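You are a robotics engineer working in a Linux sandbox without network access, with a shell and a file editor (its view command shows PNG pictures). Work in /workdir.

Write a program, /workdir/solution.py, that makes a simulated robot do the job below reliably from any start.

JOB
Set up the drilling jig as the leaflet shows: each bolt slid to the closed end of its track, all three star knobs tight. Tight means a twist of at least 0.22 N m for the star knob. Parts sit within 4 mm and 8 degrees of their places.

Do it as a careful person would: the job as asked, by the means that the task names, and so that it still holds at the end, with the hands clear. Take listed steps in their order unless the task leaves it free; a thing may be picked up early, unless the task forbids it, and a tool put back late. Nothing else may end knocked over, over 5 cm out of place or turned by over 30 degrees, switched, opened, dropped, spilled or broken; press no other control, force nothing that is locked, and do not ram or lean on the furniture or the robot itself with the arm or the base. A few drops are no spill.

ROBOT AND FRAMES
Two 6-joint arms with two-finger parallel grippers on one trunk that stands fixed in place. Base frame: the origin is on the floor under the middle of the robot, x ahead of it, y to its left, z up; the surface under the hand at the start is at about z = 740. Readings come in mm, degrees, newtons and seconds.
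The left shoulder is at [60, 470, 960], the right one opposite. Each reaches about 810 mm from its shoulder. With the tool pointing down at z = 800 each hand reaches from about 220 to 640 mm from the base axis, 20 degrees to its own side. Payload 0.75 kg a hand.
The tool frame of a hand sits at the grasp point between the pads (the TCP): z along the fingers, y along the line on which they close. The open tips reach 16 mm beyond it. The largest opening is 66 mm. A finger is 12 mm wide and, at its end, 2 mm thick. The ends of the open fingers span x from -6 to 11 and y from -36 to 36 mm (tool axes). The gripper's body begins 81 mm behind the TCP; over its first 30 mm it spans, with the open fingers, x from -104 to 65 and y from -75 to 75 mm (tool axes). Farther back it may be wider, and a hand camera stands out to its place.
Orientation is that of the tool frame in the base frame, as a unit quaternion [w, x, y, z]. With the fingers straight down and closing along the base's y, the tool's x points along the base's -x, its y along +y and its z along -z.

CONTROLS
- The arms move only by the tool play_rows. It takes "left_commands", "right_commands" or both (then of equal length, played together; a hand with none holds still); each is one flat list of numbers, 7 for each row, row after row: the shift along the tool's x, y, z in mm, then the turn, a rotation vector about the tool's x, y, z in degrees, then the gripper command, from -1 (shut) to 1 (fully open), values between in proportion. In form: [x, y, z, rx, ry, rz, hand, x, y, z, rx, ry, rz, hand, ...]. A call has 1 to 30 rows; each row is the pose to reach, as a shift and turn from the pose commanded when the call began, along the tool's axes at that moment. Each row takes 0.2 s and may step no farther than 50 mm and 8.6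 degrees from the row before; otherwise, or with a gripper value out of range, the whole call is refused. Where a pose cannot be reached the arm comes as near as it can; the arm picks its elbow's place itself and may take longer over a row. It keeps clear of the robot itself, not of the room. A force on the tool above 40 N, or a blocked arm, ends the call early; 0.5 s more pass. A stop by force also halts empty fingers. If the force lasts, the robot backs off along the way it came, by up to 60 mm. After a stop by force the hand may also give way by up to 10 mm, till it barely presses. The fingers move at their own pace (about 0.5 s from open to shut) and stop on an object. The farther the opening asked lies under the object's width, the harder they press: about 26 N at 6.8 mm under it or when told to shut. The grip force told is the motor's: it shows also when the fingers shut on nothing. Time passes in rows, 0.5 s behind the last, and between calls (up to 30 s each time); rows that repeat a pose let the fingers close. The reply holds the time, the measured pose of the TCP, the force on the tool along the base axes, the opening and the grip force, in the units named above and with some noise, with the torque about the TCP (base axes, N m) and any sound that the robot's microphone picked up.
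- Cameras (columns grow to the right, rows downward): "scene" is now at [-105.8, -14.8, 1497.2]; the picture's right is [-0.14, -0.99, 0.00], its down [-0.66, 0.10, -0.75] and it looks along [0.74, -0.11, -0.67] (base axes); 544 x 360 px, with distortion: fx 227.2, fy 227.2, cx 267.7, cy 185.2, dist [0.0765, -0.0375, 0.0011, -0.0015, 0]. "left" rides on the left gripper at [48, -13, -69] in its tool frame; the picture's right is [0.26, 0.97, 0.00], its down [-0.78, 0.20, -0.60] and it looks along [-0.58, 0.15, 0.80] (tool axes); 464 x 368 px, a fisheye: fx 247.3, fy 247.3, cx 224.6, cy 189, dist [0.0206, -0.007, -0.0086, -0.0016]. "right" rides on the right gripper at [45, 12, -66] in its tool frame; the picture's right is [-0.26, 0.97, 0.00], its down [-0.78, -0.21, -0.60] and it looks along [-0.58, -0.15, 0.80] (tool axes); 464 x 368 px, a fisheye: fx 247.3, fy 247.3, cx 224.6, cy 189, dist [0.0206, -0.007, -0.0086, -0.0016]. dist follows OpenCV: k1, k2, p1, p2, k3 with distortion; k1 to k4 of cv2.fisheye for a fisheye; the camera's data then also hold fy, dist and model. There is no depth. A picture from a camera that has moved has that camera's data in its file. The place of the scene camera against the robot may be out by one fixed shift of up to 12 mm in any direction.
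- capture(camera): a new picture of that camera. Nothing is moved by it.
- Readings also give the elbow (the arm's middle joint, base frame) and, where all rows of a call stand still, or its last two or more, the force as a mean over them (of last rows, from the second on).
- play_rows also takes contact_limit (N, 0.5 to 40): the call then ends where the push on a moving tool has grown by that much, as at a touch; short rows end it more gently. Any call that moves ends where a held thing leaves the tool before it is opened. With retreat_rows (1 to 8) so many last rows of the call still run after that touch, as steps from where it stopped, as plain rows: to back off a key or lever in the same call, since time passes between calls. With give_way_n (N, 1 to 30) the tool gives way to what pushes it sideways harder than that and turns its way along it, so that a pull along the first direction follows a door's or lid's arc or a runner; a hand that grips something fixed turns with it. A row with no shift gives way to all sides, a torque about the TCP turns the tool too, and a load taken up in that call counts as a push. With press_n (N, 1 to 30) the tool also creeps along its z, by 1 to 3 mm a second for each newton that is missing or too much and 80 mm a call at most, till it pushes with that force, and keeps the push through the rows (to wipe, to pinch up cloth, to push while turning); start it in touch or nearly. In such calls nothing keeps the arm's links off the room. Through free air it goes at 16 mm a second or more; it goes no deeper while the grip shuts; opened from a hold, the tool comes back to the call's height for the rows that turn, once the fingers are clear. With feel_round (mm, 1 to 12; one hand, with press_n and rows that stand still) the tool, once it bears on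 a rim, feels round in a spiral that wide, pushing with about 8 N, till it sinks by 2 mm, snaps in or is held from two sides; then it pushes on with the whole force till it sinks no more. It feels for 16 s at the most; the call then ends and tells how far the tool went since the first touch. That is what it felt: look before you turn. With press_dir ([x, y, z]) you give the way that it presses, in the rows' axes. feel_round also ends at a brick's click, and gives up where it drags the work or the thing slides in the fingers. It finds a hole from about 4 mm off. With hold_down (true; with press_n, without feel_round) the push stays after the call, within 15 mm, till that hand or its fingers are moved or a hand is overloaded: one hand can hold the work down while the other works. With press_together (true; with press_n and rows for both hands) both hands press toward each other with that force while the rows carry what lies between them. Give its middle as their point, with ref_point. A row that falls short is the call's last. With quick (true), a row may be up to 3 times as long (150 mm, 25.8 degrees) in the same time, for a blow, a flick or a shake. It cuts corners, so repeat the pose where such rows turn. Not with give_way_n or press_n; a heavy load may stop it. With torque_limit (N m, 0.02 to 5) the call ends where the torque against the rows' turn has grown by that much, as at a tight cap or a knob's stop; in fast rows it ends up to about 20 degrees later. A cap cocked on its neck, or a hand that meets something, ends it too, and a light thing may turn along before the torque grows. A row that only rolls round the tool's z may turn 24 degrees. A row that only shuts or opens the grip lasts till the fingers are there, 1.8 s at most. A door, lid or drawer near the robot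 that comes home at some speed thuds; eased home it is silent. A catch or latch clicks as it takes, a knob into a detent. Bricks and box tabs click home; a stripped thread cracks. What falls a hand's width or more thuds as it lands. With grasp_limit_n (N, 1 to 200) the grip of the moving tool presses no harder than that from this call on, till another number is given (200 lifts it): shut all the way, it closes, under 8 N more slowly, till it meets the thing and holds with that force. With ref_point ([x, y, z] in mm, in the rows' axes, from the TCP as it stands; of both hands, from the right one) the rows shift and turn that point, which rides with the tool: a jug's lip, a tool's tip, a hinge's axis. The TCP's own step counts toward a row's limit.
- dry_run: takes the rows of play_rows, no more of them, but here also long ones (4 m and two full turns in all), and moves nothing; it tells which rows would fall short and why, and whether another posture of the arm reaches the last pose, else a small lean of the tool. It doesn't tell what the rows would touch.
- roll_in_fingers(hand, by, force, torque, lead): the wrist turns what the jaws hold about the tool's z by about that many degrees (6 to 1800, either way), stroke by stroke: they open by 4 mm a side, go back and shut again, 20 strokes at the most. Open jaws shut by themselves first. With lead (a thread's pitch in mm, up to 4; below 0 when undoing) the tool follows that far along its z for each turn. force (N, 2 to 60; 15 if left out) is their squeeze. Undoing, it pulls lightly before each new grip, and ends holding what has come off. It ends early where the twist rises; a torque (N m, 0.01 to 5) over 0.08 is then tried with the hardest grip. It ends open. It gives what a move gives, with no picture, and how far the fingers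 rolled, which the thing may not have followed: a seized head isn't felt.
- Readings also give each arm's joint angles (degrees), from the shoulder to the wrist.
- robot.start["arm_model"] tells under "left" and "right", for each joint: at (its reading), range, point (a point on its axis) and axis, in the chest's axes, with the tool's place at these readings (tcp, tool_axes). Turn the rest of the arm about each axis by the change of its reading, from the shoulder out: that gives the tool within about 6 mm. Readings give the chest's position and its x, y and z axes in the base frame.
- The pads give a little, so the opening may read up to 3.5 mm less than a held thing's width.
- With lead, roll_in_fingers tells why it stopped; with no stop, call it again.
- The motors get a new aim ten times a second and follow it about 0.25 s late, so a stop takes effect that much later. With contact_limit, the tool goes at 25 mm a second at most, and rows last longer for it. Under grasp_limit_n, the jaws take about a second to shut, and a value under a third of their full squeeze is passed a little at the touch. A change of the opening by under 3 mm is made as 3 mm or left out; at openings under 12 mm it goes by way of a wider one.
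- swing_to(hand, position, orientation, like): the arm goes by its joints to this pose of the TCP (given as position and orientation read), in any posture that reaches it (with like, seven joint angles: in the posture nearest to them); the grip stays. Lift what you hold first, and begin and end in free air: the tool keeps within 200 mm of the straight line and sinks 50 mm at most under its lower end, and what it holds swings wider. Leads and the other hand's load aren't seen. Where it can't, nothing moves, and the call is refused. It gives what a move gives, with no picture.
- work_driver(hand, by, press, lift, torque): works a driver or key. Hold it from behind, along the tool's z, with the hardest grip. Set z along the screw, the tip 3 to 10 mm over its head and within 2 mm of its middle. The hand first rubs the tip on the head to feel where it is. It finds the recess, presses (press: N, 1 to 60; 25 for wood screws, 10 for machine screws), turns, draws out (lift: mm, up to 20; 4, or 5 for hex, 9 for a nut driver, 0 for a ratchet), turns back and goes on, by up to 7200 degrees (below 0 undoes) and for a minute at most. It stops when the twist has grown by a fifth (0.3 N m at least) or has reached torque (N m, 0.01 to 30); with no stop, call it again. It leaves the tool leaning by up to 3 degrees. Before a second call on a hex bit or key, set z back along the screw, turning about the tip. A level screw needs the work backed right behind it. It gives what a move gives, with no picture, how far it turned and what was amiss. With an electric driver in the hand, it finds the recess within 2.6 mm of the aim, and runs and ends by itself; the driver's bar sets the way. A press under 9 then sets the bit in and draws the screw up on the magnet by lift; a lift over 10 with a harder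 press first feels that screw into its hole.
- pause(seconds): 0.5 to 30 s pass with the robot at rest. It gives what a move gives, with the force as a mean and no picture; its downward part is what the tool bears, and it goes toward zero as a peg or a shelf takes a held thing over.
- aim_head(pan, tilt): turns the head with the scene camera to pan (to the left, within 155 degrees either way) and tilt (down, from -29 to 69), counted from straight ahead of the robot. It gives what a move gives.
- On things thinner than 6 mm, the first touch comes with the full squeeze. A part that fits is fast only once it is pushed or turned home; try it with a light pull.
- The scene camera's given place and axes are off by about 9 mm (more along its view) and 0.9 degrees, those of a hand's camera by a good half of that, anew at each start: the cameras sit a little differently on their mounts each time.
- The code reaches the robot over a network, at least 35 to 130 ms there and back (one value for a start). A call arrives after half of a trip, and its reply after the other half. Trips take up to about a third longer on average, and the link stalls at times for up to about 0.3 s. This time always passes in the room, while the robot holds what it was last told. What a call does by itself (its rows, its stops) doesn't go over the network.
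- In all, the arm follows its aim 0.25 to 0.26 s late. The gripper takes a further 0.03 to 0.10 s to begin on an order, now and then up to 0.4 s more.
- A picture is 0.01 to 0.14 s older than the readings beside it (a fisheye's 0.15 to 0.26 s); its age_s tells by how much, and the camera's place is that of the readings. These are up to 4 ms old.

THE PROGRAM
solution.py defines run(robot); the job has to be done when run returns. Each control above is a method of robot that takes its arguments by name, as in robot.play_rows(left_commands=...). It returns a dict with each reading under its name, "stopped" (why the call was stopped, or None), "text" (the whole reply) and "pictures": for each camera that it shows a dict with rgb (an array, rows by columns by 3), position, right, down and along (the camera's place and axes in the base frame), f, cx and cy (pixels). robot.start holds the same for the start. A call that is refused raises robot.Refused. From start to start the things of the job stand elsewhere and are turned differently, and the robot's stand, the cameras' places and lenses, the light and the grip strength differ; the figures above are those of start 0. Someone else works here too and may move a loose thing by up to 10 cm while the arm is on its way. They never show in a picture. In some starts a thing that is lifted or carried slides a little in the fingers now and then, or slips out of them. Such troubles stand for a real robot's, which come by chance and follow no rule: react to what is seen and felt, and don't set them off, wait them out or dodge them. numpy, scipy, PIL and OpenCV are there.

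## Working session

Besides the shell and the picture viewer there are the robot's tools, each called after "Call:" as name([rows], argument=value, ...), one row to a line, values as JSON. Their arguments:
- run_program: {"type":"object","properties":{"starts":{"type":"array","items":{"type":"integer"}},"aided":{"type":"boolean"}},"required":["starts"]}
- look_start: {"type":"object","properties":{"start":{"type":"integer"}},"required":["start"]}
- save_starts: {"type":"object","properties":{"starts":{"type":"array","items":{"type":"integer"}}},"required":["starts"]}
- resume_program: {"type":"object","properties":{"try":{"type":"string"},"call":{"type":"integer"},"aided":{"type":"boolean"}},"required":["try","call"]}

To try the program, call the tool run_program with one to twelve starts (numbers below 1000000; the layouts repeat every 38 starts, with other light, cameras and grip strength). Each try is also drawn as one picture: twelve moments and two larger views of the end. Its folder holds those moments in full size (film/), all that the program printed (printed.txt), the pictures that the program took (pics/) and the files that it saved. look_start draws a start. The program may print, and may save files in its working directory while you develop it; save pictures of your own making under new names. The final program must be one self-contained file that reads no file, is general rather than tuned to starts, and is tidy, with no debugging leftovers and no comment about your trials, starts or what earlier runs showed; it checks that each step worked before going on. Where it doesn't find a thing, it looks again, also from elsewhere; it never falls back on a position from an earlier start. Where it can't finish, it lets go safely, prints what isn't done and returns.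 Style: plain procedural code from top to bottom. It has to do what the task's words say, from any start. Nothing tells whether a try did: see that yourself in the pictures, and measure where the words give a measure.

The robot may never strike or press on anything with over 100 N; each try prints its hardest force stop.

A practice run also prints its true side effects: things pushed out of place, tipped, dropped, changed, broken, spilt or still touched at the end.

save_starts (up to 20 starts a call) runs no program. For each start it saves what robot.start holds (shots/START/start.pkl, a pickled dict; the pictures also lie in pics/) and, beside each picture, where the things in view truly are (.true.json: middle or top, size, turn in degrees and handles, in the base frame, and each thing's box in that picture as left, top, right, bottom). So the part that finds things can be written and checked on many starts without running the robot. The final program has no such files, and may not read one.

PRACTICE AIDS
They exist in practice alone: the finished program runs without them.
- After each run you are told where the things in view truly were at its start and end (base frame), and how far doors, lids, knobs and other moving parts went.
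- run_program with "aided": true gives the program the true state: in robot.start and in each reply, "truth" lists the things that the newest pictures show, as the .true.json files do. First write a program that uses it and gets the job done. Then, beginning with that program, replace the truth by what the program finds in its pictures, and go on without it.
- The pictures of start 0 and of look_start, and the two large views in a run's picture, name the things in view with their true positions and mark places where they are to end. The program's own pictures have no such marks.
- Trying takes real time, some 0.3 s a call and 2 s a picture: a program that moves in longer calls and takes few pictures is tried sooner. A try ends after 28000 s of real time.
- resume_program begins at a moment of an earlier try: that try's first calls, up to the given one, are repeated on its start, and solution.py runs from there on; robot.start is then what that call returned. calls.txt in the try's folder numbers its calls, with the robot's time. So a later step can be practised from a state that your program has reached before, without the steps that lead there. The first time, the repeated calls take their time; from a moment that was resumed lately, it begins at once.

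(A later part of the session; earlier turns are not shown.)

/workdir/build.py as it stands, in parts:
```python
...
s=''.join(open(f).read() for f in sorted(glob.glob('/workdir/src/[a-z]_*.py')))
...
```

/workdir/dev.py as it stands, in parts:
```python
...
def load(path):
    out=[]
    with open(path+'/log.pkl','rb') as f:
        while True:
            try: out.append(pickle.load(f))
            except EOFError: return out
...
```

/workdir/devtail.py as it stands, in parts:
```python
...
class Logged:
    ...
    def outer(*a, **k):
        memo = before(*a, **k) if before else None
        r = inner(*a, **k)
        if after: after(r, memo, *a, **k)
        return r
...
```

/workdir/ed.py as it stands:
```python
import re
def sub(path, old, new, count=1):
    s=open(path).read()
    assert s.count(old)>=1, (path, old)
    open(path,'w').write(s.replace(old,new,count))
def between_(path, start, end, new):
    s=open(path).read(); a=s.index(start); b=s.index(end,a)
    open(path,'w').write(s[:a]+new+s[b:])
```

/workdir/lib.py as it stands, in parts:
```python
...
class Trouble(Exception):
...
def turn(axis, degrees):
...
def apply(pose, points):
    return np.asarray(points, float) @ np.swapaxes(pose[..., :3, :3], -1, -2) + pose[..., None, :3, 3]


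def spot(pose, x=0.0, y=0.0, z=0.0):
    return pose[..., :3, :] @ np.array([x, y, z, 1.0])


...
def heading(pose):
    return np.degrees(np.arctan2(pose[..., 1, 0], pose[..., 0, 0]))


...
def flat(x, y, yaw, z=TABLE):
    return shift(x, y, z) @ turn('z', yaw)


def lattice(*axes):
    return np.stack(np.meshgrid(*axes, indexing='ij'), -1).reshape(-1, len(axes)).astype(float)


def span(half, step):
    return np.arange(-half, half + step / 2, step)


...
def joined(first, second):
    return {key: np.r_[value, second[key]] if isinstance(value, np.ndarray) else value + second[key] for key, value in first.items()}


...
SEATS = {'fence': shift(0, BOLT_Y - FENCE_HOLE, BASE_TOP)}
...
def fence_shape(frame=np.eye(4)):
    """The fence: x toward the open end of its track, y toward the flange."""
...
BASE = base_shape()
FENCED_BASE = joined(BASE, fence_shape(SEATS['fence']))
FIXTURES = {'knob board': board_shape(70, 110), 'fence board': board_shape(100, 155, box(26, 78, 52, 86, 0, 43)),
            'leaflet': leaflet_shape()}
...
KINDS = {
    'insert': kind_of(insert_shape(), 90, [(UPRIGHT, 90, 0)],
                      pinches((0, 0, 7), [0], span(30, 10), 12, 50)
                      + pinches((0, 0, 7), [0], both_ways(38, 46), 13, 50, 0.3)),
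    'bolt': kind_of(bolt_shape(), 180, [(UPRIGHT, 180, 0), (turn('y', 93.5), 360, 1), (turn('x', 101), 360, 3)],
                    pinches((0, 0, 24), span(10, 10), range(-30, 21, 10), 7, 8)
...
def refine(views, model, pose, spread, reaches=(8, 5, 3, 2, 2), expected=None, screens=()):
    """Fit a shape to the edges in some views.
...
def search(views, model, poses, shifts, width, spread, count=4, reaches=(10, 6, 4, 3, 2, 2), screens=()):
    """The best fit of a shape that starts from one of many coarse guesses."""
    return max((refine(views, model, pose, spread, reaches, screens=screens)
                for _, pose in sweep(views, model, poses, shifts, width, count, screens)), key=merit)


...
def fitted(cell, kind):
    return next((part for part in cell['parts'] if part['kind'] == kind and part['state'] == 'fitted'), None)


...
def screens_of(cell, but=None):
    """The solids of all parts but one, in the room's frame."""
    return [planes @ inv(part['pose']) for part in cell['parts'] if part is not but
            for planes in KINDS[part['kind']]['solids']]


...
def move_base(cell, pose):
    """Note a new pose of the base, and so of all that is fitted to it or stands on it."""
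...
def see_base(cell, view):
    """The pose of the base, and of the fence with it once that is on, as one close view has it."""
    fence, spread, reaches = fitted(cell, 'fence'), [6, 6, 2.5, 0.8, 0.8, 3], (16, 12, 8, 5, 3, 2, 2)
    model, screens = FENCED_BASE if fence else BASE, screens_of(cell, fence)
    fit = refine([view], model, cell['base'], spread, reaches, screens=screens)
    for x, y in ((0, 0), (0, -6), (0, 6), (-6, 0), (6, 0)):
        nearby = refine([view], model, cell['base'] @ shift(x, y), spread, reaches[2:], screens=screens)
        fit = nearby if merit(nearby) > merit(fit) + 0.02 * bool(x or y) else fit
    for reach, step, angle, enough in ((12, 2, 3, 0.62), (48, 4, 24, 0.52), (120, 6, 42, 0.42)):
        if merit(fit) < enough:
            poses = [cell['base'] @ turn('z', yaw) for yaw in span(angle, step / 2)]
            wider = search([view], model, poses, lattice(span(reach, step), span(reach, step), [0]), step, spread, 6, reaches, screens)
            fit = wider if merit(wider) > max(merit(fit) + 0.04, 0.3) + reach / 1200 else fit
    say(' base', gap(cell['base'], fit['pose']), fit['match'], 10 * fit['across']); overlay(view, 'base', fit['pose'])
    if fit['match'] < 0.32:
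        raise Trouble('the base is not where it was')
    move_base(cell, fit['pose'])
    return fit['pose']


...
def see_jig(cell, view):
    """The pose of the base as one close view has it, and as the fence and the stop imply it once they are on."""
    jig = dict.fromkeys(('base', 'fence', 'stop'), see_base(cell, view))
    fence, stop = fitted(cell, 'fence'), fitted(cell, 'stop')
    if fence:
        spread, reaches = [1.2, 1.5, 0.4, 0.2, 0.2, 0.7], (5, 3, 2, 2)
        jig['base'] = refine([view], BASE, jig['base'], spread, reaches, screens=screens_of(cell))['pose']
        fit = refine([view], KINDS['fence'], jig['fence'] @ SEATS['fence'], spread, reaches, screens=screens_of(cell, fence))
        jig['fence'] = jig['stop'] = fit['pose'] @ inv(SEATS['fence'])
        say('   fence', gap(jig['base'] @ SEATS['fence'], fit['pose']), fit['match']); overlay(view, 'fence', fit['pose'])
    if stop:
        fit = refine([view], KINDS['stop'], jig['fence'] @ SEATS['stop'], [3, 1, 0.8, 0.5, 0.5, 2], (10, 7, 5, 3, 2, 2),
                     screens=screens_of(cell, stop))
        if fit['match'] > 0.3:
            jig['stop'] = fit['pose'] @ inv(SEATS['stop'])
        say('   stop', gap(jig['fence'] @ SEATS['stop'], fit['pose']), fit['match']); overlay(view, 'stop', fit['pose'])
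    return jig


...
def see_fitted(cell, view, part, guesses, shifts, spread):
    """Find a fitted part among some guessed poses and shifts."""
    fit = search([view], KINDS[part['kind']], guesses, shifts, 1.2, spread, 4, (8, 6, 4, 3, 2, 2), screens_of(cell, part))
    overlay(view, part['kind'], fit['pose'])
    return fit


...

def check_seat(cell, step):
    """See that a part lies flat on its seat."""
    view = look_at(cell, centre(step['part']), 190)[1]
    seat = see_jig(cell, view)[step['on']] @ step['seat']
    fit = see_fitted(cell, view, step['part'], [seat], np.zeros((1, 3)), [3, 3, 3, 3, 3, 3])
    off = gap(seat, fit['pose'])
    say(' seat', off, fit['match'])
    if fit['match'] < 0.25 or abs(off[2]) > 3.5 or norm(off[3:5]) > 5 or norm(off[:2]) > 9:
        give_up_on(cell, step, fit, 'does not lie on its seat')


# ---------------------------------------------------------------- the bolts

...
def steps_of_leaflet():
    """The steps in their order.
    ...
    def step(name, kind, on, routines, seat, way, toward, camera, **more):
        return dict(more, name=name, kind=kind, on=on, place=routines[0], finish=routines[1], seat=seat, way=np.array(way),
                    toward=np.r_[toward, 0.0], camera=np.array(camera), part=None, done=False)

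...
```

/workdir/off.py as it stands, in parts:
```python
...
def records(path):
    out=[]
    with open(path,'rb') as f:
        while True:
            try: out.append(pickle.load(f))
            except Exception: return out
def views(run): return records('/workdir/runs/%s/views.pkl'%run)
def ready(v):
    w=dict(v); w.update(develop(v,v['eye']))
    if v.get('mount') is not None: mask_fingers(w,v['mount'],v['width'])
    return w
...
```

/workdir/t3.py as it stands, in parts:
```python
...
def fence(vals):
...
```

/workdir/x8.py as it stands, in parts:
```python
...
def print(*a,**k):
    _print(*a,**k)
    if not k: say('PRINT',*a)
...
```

```bash
cd /workdir; cp -r src src_037; grep -n "FENCED_BASE" src/*.py; sed -n 74,79p src/b_models.py; python - <<'E'
from ed import *
sub('src/b_parts.py',"FENCED_BASE = joined(BASE, fence_shape(SEATS['fence']))\n","")
sub('src/h_handling.py',"model, screens = FENCED_BASE if fence else BASE, screens_of(cell, fence)","model = joined(BASE, fence_shape(inv(cell['base']) @ fence['pose'])) if fence else BASE\n    screens = screens_of(cell, fence)")
sub('src/j_fitting.py','''        fit = refine([view], KINDS['fence'], jig['fence'] @ SEATS['fence'], spread, reaches, screens=screens_of(cell, fence))
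''','''        expected = jig['fence'] @ inv(cell['base']) @ fence['pose']
        fit = refine([view], KINDS['fence'], expected, spread, reaches, screens=screens_of(cell, fence))
''')
between_('src/j_fitting.py','def check_seat(cell, step):','# ---------------------------------------------------------------- the bolts','''def base_under_fence(cell, view):
    """The pose of the base from its own edges alone."""
    guess, shifts = see_base(cell, view), lattice(span(9, 1.5), span(9, 1.5), [0])
    poses = [guess @ turn('z', yaw) for yaw in span(4, 0.8)]
    return search([view], BASE, poses, shifts, 1.2, [4, 4, 0.8, 0.3, 0.3, 2], 4, (6, 4, 3, 2, 2), screens_of(cell))['pose']


def see_laid(cell, view, step):
    """Find the insert, the fence or the stop, wherever along the tracks it lies; return the fit and its pose on the seat."""
    part = step['part']
    for reach in (step['play'], 3)[:1 + (step['kind'] == 'fence')]:
        seat = (base_under_fence(cell, view) if step['kind'] == 'fence' else see_jig(cell, view)[step['on']]) @ step['seat']
        guess = seat if reach == step['play'] else seat @ inv(cell['base'] @ step['seat']) @ part['pose']
        poses = [guess @ turn('z', yaw) for yaw in span(min(reach / 4, 5), 0.75)]
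        shifts = np.outer(np.arange(1.5, -reach, -1.5), seat[:3, :3] @ step['toward'])
        fit = see_fitted(cell, view, part, poses, shifts, step['spread'])
        lying = inv(seat) @ fit['pose']
        if fit['match'] > 0.3:
            part['pose'] = cell['base'] @ step['seat'] @ flat(*lying[:2, 3], heading(lying), 0)
    return fit, lying


''')
E
cat > t50.py <<'E'
from off import *
import lib
lib.overlay=lambda *a:None
for run in sys.argv[2:]:
    cks={int(f.split('ck_')[1][:-4]):f for f in glob.glob(f'runs/{run}/ck_*.pkl')}; out=[]
    F={n:T for n,k,T in records(f'runs/{run}/fits.pkl') if k=='fence'}
    for v in views(run):
        if v['side']=='scene' or v['width']<64 or v['n'] not in F: continue
        n=v['n']; c=[k for k in cks if k>=n]
        if not c: continue
        _,cell=pickle.load(open(cks[min(c)],'rb')); steps=steps_of_leaflet(); s=steps[3]; s['part']=fitted(cell,'fence')
        if not s['part']: continue
        s.update(play=20,spread=[0.8,4,float(sys.argv[1]),float(sys.argv[1])/2,float(sys.argv[1])/2,2])
        move_base(cell,F[n]@inv(SEATS['fence'])); cell['parts']=[p for p in cell['parts'] if p['state']!='held']
        t0=time.time()
        try: fit,ly=see_laid(cell,ready(v),s)
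        except Trouble: continue
        d=-(apply(ly,s['leads'])-s['leads'])[:,1]
        B=[t for t in v['truth'] if t['name']=='jig base'][0]; Bp=flat(*B['centre'][:2],B['yaw'])
        tb=sorted([tuple(spot(inv(Bp),*t['centre'])[:2]) for t in v['truth'] if t['name']=='track bolt' and abs(abs(spot(inv(Bp),*t['centre'])[0])-100)<5 and abs(spot(inv(Bp),*t['centre'])[1]-60)<15])
        print(run,n,v['side'][0],d,'x %.1f z %.1f m %.2f'%(ly[0,3],ly[2,3],fit['match']),'true',np.array([67.5-b[1] for b in tb]),'%.1fs'%(time.time()-t0))
E
python build.py x8.py; python t50.py 0.4 037_start17 037_start23 037_start26 035_start12 | awk 'NR%2==0 || 1' | head -70
```

```text
src/b_parts.py:5:FENCED_BASE = joined(BASE, fence_shape(SEATS['fence']))
src/h_handling.py:70:    model, screens = FENCED_BASE if fence else BASE, screens_of(cell, fence)


def joined(first, second):
    return {key: np.r_[value, second[key]] if isinstance(value, np.ndarray) else value + second[key] for key, value in first.items()}

Traceback (most recent call last):
  File "/workdir/t50.py", line 11, in <module>
    _,cell=pickle.load(open(cks[min(c)],'rb')); steps=steps_of_leaflet(); s=steps[3]; s['part']=fitted(cell,'fence')
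                                                      ~~~~~~~~~~~~~~~~^^
  File "/workdir/lib.py", line 2102, in steps_of_leaflet
    return [laid('the insert', 'insert', 'base', shift(*POCKET, BASE_TOP - POCKET_DEPTH), (0, 0), (0, -0.3), 10, box(-25, 25, -25, 25, 0, 0)),
            ~~~~^^^^^^^^^^^^^^^^^^^^^^^^^^^^^^^^^^^^^^^^^^^^^^^^^^^^^^^^^^^^^^^^^^^^^^^^^^^^^^^^^^^^^^^^^^^^^^^^^^^^^^^^^^^^^^^^^^^^^^^^^^^^^
  File "/workdir/lib.py", line 2091, in laid
    return step(name, kind, on, (lay_in, check_seat), seat, [shift(z=rim + 15) @ seat, seat], toward, camera, rim=rim, leads=leads)
                                         ^^^^^^^^^^
NameError: name 'check_seat' is not defined
```

```bash
cd /workdir && wc -l src/*.py && cat src/j_fitting.py src/k_steps.py src/z_run.py
```

```text
   147 src/a_geometry.py
   182 src/b_models.py
    92 src/b_parts.py
   210 src/c_vision.py
   240 src/d_motion.py
   107 src/e_calibration.py
   193 src/f_survey.py
   161 src/g_plan.py
   219 src/h_handling.py
    74 src/i_base.py
   450 src/j_fitting.py
    36 src/k_steps.py
   103 src/z_run.py
  2214 total
# ---------------------------------------------------------------- fitting the parts

PECKS = [(0, 0, 0), (0, 0, 0), (0, -1.4, 0), (-1.4, 0, 0), (0, 1.4, 0), (1.4, 0, 0), (0, 0, 0.6), (0, 0, -0.6),
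         (0, 0, 0), (-1.5, -1.5, 0), (1.5, -1.5, 0), (-1.5, 1.5, 0), (1.5, 1.5, 0)]
WIGGLE = np.r_[np.c_[circle(3, 8), np.tile([1, 1, -1, -1], 2)], np.zeros((1, 3))]


def see_jig(cell, view):
    """The pose of the base as one close view has it, and as the fence and the stop imply it once they are on."""
    jig = dict.fromkeys(('base', 'fence', 'stop'), see_base(cell, view))
    fence, stop = fitted(cell, 'fence'), fitted(cell, 'stop')
    if fence:
        spread, reaches = [1.2, 1.5, 0.4, 0.2, 0.2, 0.7], (5, 3, 2, 2)
        jig['base'] = refine([view], BASE, jig['base'], spread, reaches, screens=screens_of(cell))['pose']
        expected = jig['fence'] @ inv(cell['base']) @ fence['pose']
        fit = refine([view], KINDS['fence'], expected, spread, reaches, screens=screens_of(cell, fence))
        jig['fence'] = jig['stop'] = fit['pose'] @ inv(SEATS['fence'])
        say('   fence', gap(jig['base'] @ SEATS['fence'], fit['pose']), fit['match']); overlay(view, 'fence', fit['pose'])
    if stop:
        fit = refine([view], KINDS['stop'], jig['fence'] @ SEATS['stop'], [3, 1, 0.8, 0.5, 0.5, 2], (10, 7, 5, 3, 2, 2),
                     screens=screens_of(cell, stop))
        if fit['match'] > 0.3:
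            jig['stop'] = fit['pose'] @ inv(SEATS['stop'])
        say('   stop', gap(jig['fence'] @ SEATS['stop'], fit['pose']), fit['match']); overlay(view, 'stop', fit['pose'])
    return jig


def best_way(cell, arm, step):
    """The way of a step, with the held part turned to the twin that suits the arm and its camera best."""
    ways = step['way'] @ KINDS[step['kind']]['twins'][:, None]
    tools = cell['base'] @ ways @ arm['grip']
    cost = tool_costs(arm, tools, arm['span'] + 8, terrain(height_map(cell, others(cell)))).max(1)
    if not np.isfinite(cost.min()):
        raise Trouble(f"{step['name']} cannot be fitted as it is held")
    return ways[(cost + 2 * poor_view(ways[:, 0] @ arm['grip'], step['camera'])).argmin()]


def sight(cell, arm, step):
    """Look at the held part and the jig together; return the jig's pose as what bears the part implies it."""
    view = snap(arm)
    see_load(arm, view)
    return see_jig(cell, view)[step['on']]


def sink(arm, goal, point, height, stride=2.5):
    """Lower the held part to a height over the goal, with a wiggle where it is held up; tell whether it got there."""
    wiggles = 0
    for _ in range(16):
        off = offset(tool(arm), goal, point)
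        say('  sink', off, pressing(arm, point))
        if off[2] < height:
            return True
        if pressing(arm, point) < 1 + stride:
            trim(arm, goal, point, 2 * (height < 0 < off[2]) + (off[2] > 12))
            ease(arm, -min(stride, off[2] - height + 2) * UP)
        elif wiggles < 2:
            swivel(arm, point, WIGGLE)
            wiggles += 1
        else:
            break
    return False


def thread_on(cell, arm, step):
    """Lower the held part until it has passed the rim of its pocket or the tips of its bolts.

    Return the tool's pose at the seat, and the point of the tool that has to be lined up with it.
    """
    seat = best_way(cell, arm, step)[-1]
    go(cell, arm, cell['base'] @ shift(z=step['rim'] + 22) @ seat @ arm['grip'], rest=2)
    jig, middle = sight(cell, arm, step), step['leads'].mean(0)
    for x, y, yaw in PECKS:
        rim = shift(*spot(seat, *middle) + 0.7 * step['toward']) @ flat(x, y, yaw, step['rim']) @ shift(*-spot(seat, *middle)) @ seat
        poise(arm, jig @ shift(z=5.5) @ rim @ arm['grip'], spot(inv(arm['grip']), *middle))
        jig = sight(cell, arm, step)
        goal, point = jig @ rim @ arm['grip'], spot(inv(arm['grip']), *middle)
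        say(' hover', x, y, yaw, offset(tool(arm), goal, point))
        if norm(offset(tool(arm), goal, point)[:2]) < 3.5 and sink(arm, goal, point, -4.5):
            jig = sight(cell, arm, step)
            heights = apply(inv(jig @ rim) @ arm['load']['pose'], step['leads'])[:, 2]
            say(' leads', heights, gap(jig @ seat, arm['load']['pose']))
            if heights.max() < -1.8:
                return jig @ shift(*1.5 * step['toward']) @ seat @ arm['grip'], spot(inv(arm['grip']), *middle)
        ease(arm, (10 + pressing(arm, point)) * UP)
    raise Trouble(f"{step['name']} does not go on")


def lay_in(cell, arm, step):
    """Lower the insert into its pocket, or the fence or the stop over the bolts."""
    for _ in range(3):
        goal, point = thread_on(cell, arm, step)
        sink(arm, goal, point, 2.2, 5)
        if offset(tool(arm), goal, point)[2] < 4.5:
            step['part'] = arm['load']
            let_go(arm, arm['span'] + 10, 'fitted')
            step['part']['pose'] = nearest_twin(step['kind'], cell['base'] @ step['seat'], step['part']['pose'])
            return
    raise Trouble(f"{step['name']} does not go down to its seat")


def see_fitted(cell, view, part, guesses, shifts, spread):
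    """Find a fitted part among some guessed poses and shifts."""
    fit = search([view], KINDS[part['kind']], guesses, shifts, 1.2, spread, 4, (8, 6, 4, 3, 2, 2), screens_of(cell, part))
    overlay(view, part['kind'], fit['pose'])
    return fit


def give_up_on(cell, step, fit, reason):
    """Take a part that is not in its place for a loose or a lost one, so that the step is begun anew."""
    if fit['match'] > 0.5:
        step['part'].update(pose=fit['pose'], state='loose')
    else:
        lose(cell, step['part'])
    step['part'] = None
    raise Trouble(f"{step['name']} {reason}")


def base_under_fence(cell, view):
    """The pose of the base from its own edges alone."""
    guess, shifts = see_base(cell, view), lattice(span(9, 1.5), span(9, 1.5), [0])
    poses = [guess @ turn('z', yaw) for yaw in span(4, 0.8)]
    return search([view], BASE, poses, shifts, 1.2, [4, 4, 0.8, 0.3, 0.3, 2], 4, (6, 4, 3, 2, 2), screens_of(cell))['pose']


def see_laid(cell, view, step):
    """Find the insert, the fence or the stop, wherever along the tracks it lies; return the fit and its pose on the seat."""
    part = step['part']
    for reach in (step['play'], 3)[:1 + (step['kind'] == 'fence')]:
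        seat = (base_under_fence(cell, view) if step['kind'] == 'fence' else see_jig(cell, view)[step['on']]) @ step['seat']
        guess = seat if reach == step['play'] else seat @ inv(cell['base'] @ step['seat']) @ part['pose']
        poses = [guess @ turn('z', yaw) for yaw in span(min(reach / 4, 5), 0.75)]
        shifts = np.outer(np.arange(1.5, -reach, -1.5), seat[:3, :3] @ step['toward'])
        fit = see_fitted(cell, view, part, poses, shifts, step['spread'])
        lying = inv(seat) @ fit['pose']
        if fit['match'] > 0.3:
            part['pose'] = cell['base'] @ step['seat'] @ flat(*lying[:2, 3], heading(lying), 0)
    return fit, lying


# ---------------------------------------------------------------- the bolts

NOSE, LIGHT_GRIP, TIPPED = shift(y=11), 2.5, 8.5
SHAKE = np.array([[1 / 3, 0.8, 2], [2 / 3, 0, -2], [1, -0.8, 2], [1, 0, -2], [1, 0, 0]])


def see_standing(cell, arm, guess, reach, angle):
    """Find a bolt that stands on the base, within some reach and angle of a guess."""
    view = snap(arm)
    base = see_base(cell, view)
    pose = base @ flat(*spot(inv(base) @ guess, z=20)[:2], heading(inv(base) @ guess), BASE_TOP)
    poses = [pose @ turn('z', yaw) for yaw in span(angle, angle / 5)]
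    fit = search([view], KINDS['bolt'], poses, lattice(span(reach, 1), span(reach, 1), [0]), 1.2,
                 [2, 2, 0.1, 1, 0.5, angle / 2], 4, (6, 4, 3, 2, 2))
    say(' stood', gap(pose, fit['pose']), fit['match'], 'w', arm['width']); overlay(view, 'bolt', fit['pose'])
    return fit['pose'] if fit['match'] > 0.25 else pose


def stand_up(cell, arm, step):
    """Stand the held bolt on the base and grip it anew: it is then upright, its head has been seen, and the base tells its height."""
    stand, bolt = step['way'][0], arm['load']
    go(cell, arm, shift(z=18) @ cell['base'] @ stand @ arm['grip'], rest=2)
    view = snap(arm)
    see_load(arm, view)
    goal = see_base(cell, view) @ stand @ arm['grip']
    glide(arm, shift(z=4) @ goal, step=6, rest=1)
    lower(arm, goal, spot(inv(arm['grip'])), -7)
    relieve(arm)
    bolt.update(pose=tool(arm) @ inv(arm['grip']), state='loose')
    arm['load'] = None
    set_fingers(arm, 44)
    bolt['pose'] = see_standing(cell, arm, bolt['pose'], 4, 25)
    glide(arm, bolt['pose'] @ arm['hold'], step=4, rest=1)
    trim(arm, bolt['pose'] @ arm['hold'], (PAD_X, 0, 10), 2)
    set_fingers(arm, 0)
    if not holding(arm):
        raise Trouble('the bolt has fallen over')
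    arm['load'], bolt['state'] = bolt, 'held'
    bolt['pose'] = see_standing(cell, arm, bolt['pose'], 2, 1)
    arm['grip'] = inv(bolt['pose']) @ tool(arm)


def nose_at(gate, pose, arm):
    """How far the front of the held bolt's head is beside, inside and above a track's mouth, and how it is turned."""
    return gap(gate, pose @ inv(arm['grip']) @ NOSE)[[0, 1, 2, 5]]


def jog(arm, gate, way, side, ahead, yaw):
    """Move the lightly held bolt a little along the mouth's axes, by the arm and by the wrist, and shake it."""
    moves = SHAKE[:, :1] * [side, ahead, yaw] + np.insert(SHAKE[:, 1:], 1, 0, 1)
    feed(arm, spot(inv(arm['grip']) @ NOSE), gate[:3, :3] @ way, moves @ turn('z', heading(gate))[:3, :3].T, grasp_limit_n=LIGHT_GRIP)


def feed_in(arm, gate, until, level):
    """Lean the head on the end of its track, let it down until it slips in, and follow it with the wrist.

    The base may slide rather than hold the head up, so above a level the head is let down in any case.
    """
    depth, halts = -99, 0
    log = []
    for _ in range(24):
        before = depth
        _, depth, height, _ = nose_at(gate, tool(arm), arm)
        side, aim, _, yaw = nose_at(gate, slack(arm), arm)
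        log.append('%.1f/%.1f(%.1f,%.1f)' % (depth, height, aim - depth, arm['width']))
        descend = height > level or (2 < before and depth < min(before + 0.6, 5) and height > -2)
        halts = halts + 1 if depth < before + 0.3 and not descend else 0
        if depth > until or halts > 3 or arm['width'] > TIPPED:
            break
        ahead = min(depth + 2.6, 6 if height > level + 0.7 else 99) - aim
        jog(arm, gate, -UP * descend * np.clip(0.5 + (height - level) / 5, 0.5, 1.2), -0.7 * side, ahead, -yaw)
    say(' FEED', *log)


def follow_on(arm, gate):
    """Carry the bolt some way along its track once the head is in."""
    log = []
    for _ in range(8):
        _, depth, height, _ = nose_at(gate, tool(arm), arm)
        side, aim, _, yaw = nose_at(gate, slack(arm), arm)
        log.append('%.1f/%.1f(%.1f,%.1f)' % (depth, height, aim - depth, arm['width']))
        if depth > 25 or arm['width'] > TIPPED:
            break
        jog(arm, gate, [0, np.clip(5 + depth - aim, 0, 5), -np.clip(height, -1, 1) / 2], -0.7 * side, 0, -yaw)
    say(' FOLLOW', *log)


def see_mouth(cell, arm, step):
    return see_jig(cell, snap(arm))[step['on']] @ step['way'][-1] @ NOSE


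def work_in(cell, arm, step, gate, level):
    """Feed the bolt in, with a look now and then at how far it has really got; tell whether it is in."""
    depth = 0
    for _ in range(6):
        if depth < 9.5:
            feed_in(arm, gate, 11.5 + depth / 6, level)
        else:
            follow_on(arm, gate)
        gate = see_mouth(cell, arm, step)
        _, depth, height, _ = nose_at(gate, tool(arm), arm)
        say(' NOSE', nose_at(gate, tool(arm), arm))
        depth, level = depth - 1.3 * max(arm['width'] - 7.2, 0), min(height - 0.7, level)
        if depth > 19 or arm['width'] > TIPPED or (depth < 9.5 and height < -1.7):
            break
    return depth > 14 and abs(height) < 5.5


def back_out(cell, arm, step):
    """Draw the bolt out of the mouth again; tell whether it came free."""
    gate = cell['base'] @ step['way'][-1] @ NOSE
    for _ in range(3):
        for _ in range(8):
            depth = nose_at(gate, tool(arm), arm)[1]
            side, aim, _, yaw = nose_at(gate, slack(arm), arm)
            if depth < -4:
                break
            jog(arm, gate, [0, -np.clip(6 + aim - depth, 0, 6), 0], -0.7 * side, 0, -yaw)
        gate = see_mouth(cell, arm, step)
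        say(' BACK', nose_at(gate, tool(arm), arm))
        if nose_at(gate, tool(arm), arm)[1] < -1:
            set_fingers(arm, 0)
            return holding(arm)
    return False


def enter_track(cell, arm, step):
    """Slip a bolt's head into the open end of its track."""
    twin = inv(step['way'][0]) @ best_way(cell, arm, step)[0]
    arm.update(grip=twin @ arm['grip'], hold=twin @ arm['hold'])
    for level in (0.3, -0.3, 0.8, 0, -0.6, 0.5):
        stand_up(cell, arm, step)
        gate, carry = cell['base'] @ step['way'][-1] @ NOSE, turn('x', -1.5) @ inv(NOSE) @ arm['grip']
        point = spot(inv(carry))
        go(cell, arm, gate @ shift(0, -4, 19) @ carry)
        poise(arm, gate @ shift(0, -4, 8) @ carry, point)
        gate = see_mouth(cell, arm, step)
        trim(arm, gate @ shift(y=-2) @ carry, point)
        lower(arm, gate @ carry, point, level + 3)
        trim(arm, gate @ shift(y=0.5) @ carry, point, 1)
        try:
            inside = work_in(cell, arm, step, gate, level)
        except Trouble:
            inside = False
        if inside or not back_out(cell, arm, step):
            step['part'] = arm['load']
            let_go(arm, 24, 'fitted')
            return
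    raise Trouble(f"{step['name']} does not enter its track")


def find_in_track(cell, arm, step):
    """See how far a bolt in its track is from the closed end, looking from elsewhere too if it does not show at once."""
    seat, bolt, view = step['seat'], step['part'], snap(arm)
    guess, track = spot(inv(cell['base'] @ seat) @ bolt['pose'])[1], np.arange(2, 8 - step['length'], -3)
    for next_look in (guess, track[-1], track.mean(), None):
        jig = see_jig(cell, view)[step['on']]
        screens = screens_of(cell, bolt) + [planes @ inv(cell['base']) for planes in BASE['solids']]
        for places, needed in ((track[np.abs(track - guess) < 10], 0.22), (track, 0.38)):
            fit = max((refine([view], KINDS['bolt'], jig @ seat @ shift(y=y), [0.7, 2, 0.7, 2.5, 1, 1], (5, 3, 2, 2), screens=screens)
                       for y in places), key=lambda fit: fit['across'][1])
            say(' in track', gap(jig @ seat, fit['pose']), fit['across'][1]); overlay(view, 'bolt', fit['pose'])
            if fit['across'][1] > needed:
                y = spot(inv(jig @ seat) @ fit['pose'])[1]
                bolt['pose'] = cell['base'] @ seat @ shift(y=y)
                return -y
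        if next_look is not None:
            view = look_at(cell, spot(cell['base'] @ seat, 0, next_look, 20), 170, arm, spot(view['eye']))[1]
    give_up_on(cell, step, {'match': 0}, 'is not in its track')


def push_home(cell, step):
    """Push a bolt along its track, low on its shank and with the inside of one finger, so that it cannot bind."""
    seat, bolt = step['seat'], step['part']
    left = norm(spot(bolt['pose']) - spot(cell['base'] @ seat))
    land = terrain(height_map(cell, others(cell, bolt)))
    costs = np.array([pushing_costs(cell[side], step, cell['base'], left + 8, land) for side in SIDES])
    costs += [[0.5 * (norm(spot(tool(cell[side])) - spot(bolt['pose'])) > 150)] for side in SIDES]
    a, k = np.unravel_index(costs.argmin(), costs.shape)
    say('push', a, costs.min(), 180 - tilt(PUSHES[k]))
    if not np.isfinite(costs[a, k]):
        raise Trouble(f"{step['name']} cannot be reached")
    arm = cell[list(SIDES)[a]]

    def at(to_go, height=0):
        return jig @ seat @ shift(0, -to_go, height) @ PUSHES[k]

    for attempt in range(5):
        jig, arm['opening'] = cell['base'], PUSH_OPENING
        go(cell, arm, at(left + 10, 38), rest=2)
        left = find_in_track(cell, arm, step)
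        if left < 1.2 + 0.35 * attempt:
            return
        jig, arm['opening'] = cell['base'], PUSH_OPENING
        if norm(spot(tool(arm)) - spot(at(left + 10, 38))) > 15:
            go(cell, arm, at(left + 10, 38), rest=2)
            jig = see_jig(cell, snap(arm))[step['on']]
        poise(arm, at(left + 9, 0.5), (0, 0, 16))
        for to_go in np.linspace(left, 4, 2 + int(left / 45)):
            glide(arm, at(to_go), step=7, rest=1)
        jig = see_jig(cell, snap(arm))[step['on']]
        for to_go in (0, -2, -3):
            trim(arm, at(to_go), (0, 0, 16), 1)
        glide(arm, at(8, 2), step=8)
        bolt['pose'], left = cell['base'] @ seat, 0
    raise Trouble(f"{step['name']} does not reach the end of its track")


# ---------------------------------------------------------------- the knobs

ROLL_LIMIT, TWIST, KNOB_OPENING = 166.0, 0.33, 56.0
KNOB_HOLD = shift(z=KNOB_HEIGHT + 1) @ DOWN


def start_knob(cell, arm, step):
    """Set a knob on its bolt and, pressing lightly, turn it as far as the wrist goes, so that the thread takes."""
    goal, point = thread_on(cell, arm, step)
    ease(arm, -np.clip(offset(aimed(arm), goal, point)[2] - 4.5, 0, 4) * UP)
    say(' pressing', offset(tool(arm), goal, point), pressing(arm, point), arm['q'][5])
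    roll(arm, ROLL_LIMIT)
    step['part'] = arm['load']
    step['part'].update(pose=tool(arm) @ inv(arm['grip']), state='fitted')
    arm['load'] = None
    set_fingers(arm, KNOB_OPENING)


def see_knob(cell, view, step, reach):
    """Look for a knob on its bolt, within some reach of the track's end; return the fit, the seat and the height over it."""
    jig = see_jig(cell, view)
    seat = jig[step['on']] @ step['seat']
    guesses = [seat @ shift(z=z) @ turn('z', yaw) for z in (0, 3.5, 7) for yaw in range(0, 60, 6)]
    shifts = np.outer(np.arange(0, -reach, -2), seat[:3, :3] @ step['toward'])
    fit = see_fitted(cell, view, step['part'], guesses, shifts, belief(seat, (0, 0, 30), [2, 2, 3, 1.5, 1.5, 8]))
    off = gap(seat, fit['pose'])
    say(' knob', off, fit['match'], gap(jig[step['track']] @ step['seat'], fit['pose'])[:2])
    fit['on bolt'] = fit['match'] > 0.3 and abs(np.cross(off[:3], step['toward'])[2]) < 6 and off[2] < 11
    if fit['on bolt']:
        step['part']['pose'] = fit['pose']
    return fit, jig[step['track']] @ step['seat'], off[2]


def face_jig(cell, arm):
    """Turn the hand so that its camera looks toward the middle of the jig."""
    turns = np.arange(-ROLL_LIMIT, ROLL_LIMIT, 10)
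    tools = inv(cell['base']) @ tool(arm) @ np.array([turn('z', angle - arm['q'][5]) for angle in turns])
    roll(arm, turns[(turns / 1000 - tools[:, :2, 0] @ unit(tools[0, :2, 3])).argmin()])


def return_to_knob(cell, step):
    """See whether a knob sits on its bolt, and bring an open hand over it."""
    eye = None
    for second_look in (False, True):
        view = look_at(cell, spot(cell['base'] @ step['seat'], z=25), 170, None, eye)[1]
        fit, eye = see_knob(cell, view, step, 40)[0], spot(view['eye'])
        if fit['on bolt']:
            break
        if second_look:
            give_up_on(cell, step, fit, 'is not on its bolt')
    holds = flat(*spot(fit['pose'])[:2], 0, spot(step['seat'])[2] + TABLE) @ KINDS['knob']['twins'] @ KNOB_HOLD
    arm = min((cell[side] for side in SIDES), key=lambda arm: strain(arm, holds).min())
    if not np.isfinite(strain(arm, holds).min()):
        raise Trouble(f"{step['name']} cannot be reached")
    arm['opening'] = KNOB_OPENING
    go(cell, arm, shift(z=25) @ holds[strain(arm, holds).argmin()], rest=2)
    return arm


def tighten(cell, step):
    """Turn a knob stroke by stroke until it is tight, drawing its bolt toward the closed end all the while."""
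    knob = step['part']
    arm = min((cell[side] for side in SIDES), key=lambda arm: norm(spot(tool(arm)) - centre(knob)))
    if norm(spot(tool(arm)) - spot(knob['pose'] @ KNOB_HOLD)) > 15:
        arm = return_to_knob(cell, step)
    tight, idle, loosened, toward = False, [], 0, cell['base'][:3, :3] @ step['toward']
    for _ in range(20):
        face_jig(cell, arm)
        fit, seat, height = see_knob(cell, snap(arm), step, 7 + norm((spot(knob['pose']) - spot(cell['base'] @ step['seat']))[:2]))
        if not fit['on bolt']:
            raise Trouble(f"{step['name']} is not seen under the hand")
        to_go = (spot(seat) - spot(knob['pose'])) @ toward
        if tight and height < 3 and to_go < 2.2 + 0.6 * loosened:
            let_go(arm, KNOB_OPENING)
            return
        axis = spot(knob['pose'], z=30) + np.clip(to_go + 0.7, 0.7, 3.5) * toward
        holds = flat(*axis[:2], heading(knob['pose']), seat[2, 3] + 1) @ KINDS['knob']['twins'] @ KNOB_HOLD
        angles = joints_for(arm, holds)[:, 5]
        first = (np.where(np.abs(angles) < ROLL_LIMIT, angles if tight else -angles, -999)).argmax()
        idle.append(abs(roll(arm, angles[first])))
        if norm(offset(tool(arm), holds[first], (0, 0, 8)) * [1, 1, 1, 2, 2, 0]) > 4:
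            glide(arm, holds[first], step=6, rest=1)
        trim(arm, holds[first], (0, 0, 8), 2)
        say('  hold', offset(tool(arm), holds[first], (0, 0, 8)), 'to go', to_go, 'idle', idle[-1])
        set_fingers(arm, 0)
        if arm['width'] < 30:
            raise Trouble(f"{step['name']} is not between the fingers")
        if tight:
            roll(arm, angles[first] - 150)
            tight, loosened = False, loosened + 1
        else:
            twist = roll(arm, ROLL_LIMIT - 25, 21 if height > 2 else 13, torque_limit=0.18) - np.median(idle)
            say('  stroke', arm['q'][5], twist, arm['width'])
            for k in range(9 * bool(arm['reply']['stopped'])):
                twist = roll(arm, min(arm['aim'][5] + 4, ROLL_LIMIT + 4), rest=2) - np.median(idle)
                say('  twist', arm['q'][5], twist, arm['width'])
                if twist > TWIST + 0.05 or (k > 2 and twist < 0.1):
                    break
            tight = twist > TWIST
        set_fingers(arm, KNOB_OPENING)
    raise Trouble(f"{step['name']} does not get tight")


# ---------------------------------------------------------------- the leaflet's steps

def steps_of_leaflet():
    """The steps in their order.

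    Each has a name, a kind of part, what bears that part, a routine that places it and one that finishes and checks it.
    In the base's frame it has the part's seat, the poses through which the hand takes the part, the direction
    toward the closed end of the track concerned, and the side of the hand from which its camera sees the jig best.
    A part from above meets a rim or a bolt's tip with its leading points, at some height over its seat.
    """
    def step(name, kind, on, routines, seat, way, toward, camera, **more):
        return dict(more, name=name, kind=kind, on=on, place=routines[0], finish=routines[1], seat=seat, way=np.array(way),
                    toward=np.r_[toward, 0.0], camera=np.array(camera), part=None, done=False)

    def laid(name, kind, on, seat, toward, camera, rim, leads):
        return step(name, kind, on, (lay_in, check_seat), seat, [shift(z=rim + 15) @ seat, seat], toward, camera, rim=rim, leads=leads)

    def bolt(name, on, seat, length, stand, camera):
        way = [flat(*stand, heading(seat), BASE_TOP), seat @ shift(y=-length - 10), seat @ shift(y=-length)]
        return step(name, 'bolt', on, (enter_track, push_home), seat, way, seat[:2, 1], camera, length=length)

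    def knob(name, on, track, seat, toward):
        return step(name, 'knob', on, (start_knob, tighten), seat, [shift(z=29) @ seat, seat], toward,
                    (0.6 * np.sign(seat[0, 3]), 0), rim=14, leads=np.zeros((1, 3)), track=track)

    sides = (('first', -TRACK_X), ('second', TRACK_X))
    return [laid('the insert', 'insert', 'base', shift(*POCKET, BASE_TOP - POCKET_DEPTH), (0, 0), (0, -0.3), 10, box(-25, 25, -25, 25, 0, 0)),
            *[bolt(f'the {name} bolt', 'base', shift(x, BOLT_Y, BASE_TOP - TRACK_DEPTH), BOLT_Y + 111, (1.28 * x, -72), (x / 100, 0))
              for name, x in sides],
            laid('the fence', 'fence', 'base', SEATS['fence'], (0, 1), (0, 0), 32, lattice([-TRACK_X, TRACK_X], [FENCE_HOLE], [0])),
            *[knob(f'the {name} knob', 'fence', 'base', shift(x, BOLT_Y, BASE_TOP + FLANGE_TOP), (0, 1)) for name, x in sides],
            bolt('the third bolt', 'fence', SEATS['stop'] @ shift(z=-TRACK_DEPTH) @ turn('z', 90), 161 - THIRD_BOLT_X, (129, -35), (0, 1)),
            laid('the stop', 'stop', 'fence', SEATS['stop'], (-1, -1), (-0.4, 0), 32, np.zeros((1, 3))),
            knob('the third knob', 'stop', 'fence', SEATS['stop'] @ shift(z=STOP_PLATE), (-1, 0))]


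# ---------------------------------------------------------------- the job

def get_bearings(cell):
    """Learn how the cameras and arms are off, and where the large things lie."""
    for side in SIDES:
        park(cell[side])
        set_fingers(cell[side], FULL_WIDTH)
        for _ in range(4):
            if find_mount(cell[side]):
                break
            roll(cell[side], cell[side]['q'][5] + 30)
        cell[side]['errors'] = np.zeros(9)
    cell['robot'].aim_head(pan=0, tilt=52)
    before = in_scene(look_over(cell), BASE, (490, 40, TABLE), range(0, 360, 6))['pose']
    cell.update({'base': before, 'rough base': np.r_[before[:2, 3], heading(before)], 'sightings': []})
    for side in SIDES:
        calibrate(cell, cell[side], 4)
        park(cell[side])
    scene = look_over(cell)
    after = in_scene(scene, BASE, spot(before), heading(before) + span(6, 3))['pose']
    say('scene twice', gap(before, after))
    if norm(gap(before, after)[[0, 1, 5]]) > 8:
        raise Trouble('the base has been moved')
    find_large_things(cell, dict(scene, eye=shift(*spot(cell['base']) - spot(after)) @ scene['eye']))


def free_hands(cell):
    """Put back what a hand still holds, and draw the hands up."""
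    for arm in (cell[side] for side in SIDES):
        if arm['load'] and not holding(arm):
            arm['load']['pose'] = tool(arm) @ inv(arm['grip'])
            lose(cell, arm['load'])
            arm['load'] = None
        if arm['load']:
            set_down(cell, arm, arm['origin'])
        elif tool(arm)[2, 3] < TABLE + 130:
            let_go(arm, min(arm['width'] + 12, FULL_WIDTH))


def regain_bearings(cell):
    """Find the base again after a trouble."""
    try:
        see_jig(cell, look_at(cell, spot(cell['base'], z=BASE_TOP), 230)[1])
    except Trouble:
        make_room(cell, None)
        move_base(cell, in_scene(look_over(cell), BASE, spot(cell['base']), heading(cell['base']) + span(60, 6))['pose'])
        see_jig(cell, look_at(cell, spot(cell['base'], z=BASE_TOP), 200)[1])


def doubt_bolts(cell, steps):
    """Have the bolts checked once more that a trouble may have shifted, unless something lies over them."""
    covers = widen(height_map(cell, [part for part in others(cell) if part['state'] == 'loose'], False), 8)
    for step in [step for step in steps if step['part']][::-1]:
        if step['kind'] != 'bolt' or height_at(covers, centre(step['part'])) > centre(step['part'])[2]:
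            break
        step['done'] = False


def do_step(cell, step):
    for part in others(cell):
        if step['part'] is None and step['kind'] == part['kind'] == 'bolt' and tilt(part['pose']) < 15:
            x, y, z = spot(inv(cell['base'] @ step['seat']), *centre(part))
            if abs(x) < 4 and -step['length'] < y < 5 and 12 < z < 26:
                step['part'], part['state'] = part, 'fitted'
    if step['part'] is None:
        step['place'](cell, fetch(cell, step), step)
    step['finish'](cell, step)
    step['done'] = True


def run(robot):
    cell = {'robot': robot, 'parts': [], 'fixtures': {}, 'last seen': [], 'false leads': [], 'vain searches': 0, 'vain drags': 0}
    cell.update({side: new_arm(robot, side) for side in SIDES})
    steps = steps_of_leaflet()
    work(cell, steps)


def work(cell, steps):
    for _ in range(16):
        try:
            if 'edge' in cell:
                free_hands(cell)
                regain_bearings(cell)
            else:
                get_bearings(cell)
            take_stock(cell)
            doubt_bolts(cell, steps)
            for k, step in enumerate(steps):
                if not step['done']:
                    arrange_base(cell, steps[k:])
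                    do_step(cell, step)
            break
        except (Trouble, cell['robot'].Refused) as trouble:
            print('Trouble:', trouble)
    for _ in range(3):
        try:
            free_hands(cell)
            make_room(cell, None)
            break
        except (Trouble, cell['robot'].Refused) as trouble:
            print('Trouble:', trouble)
    undone = [step['name'] for step in steps if not step['done']]
    print('Not done: ' + ', '.join(undone) if undone else 'The jig is set up.')
```

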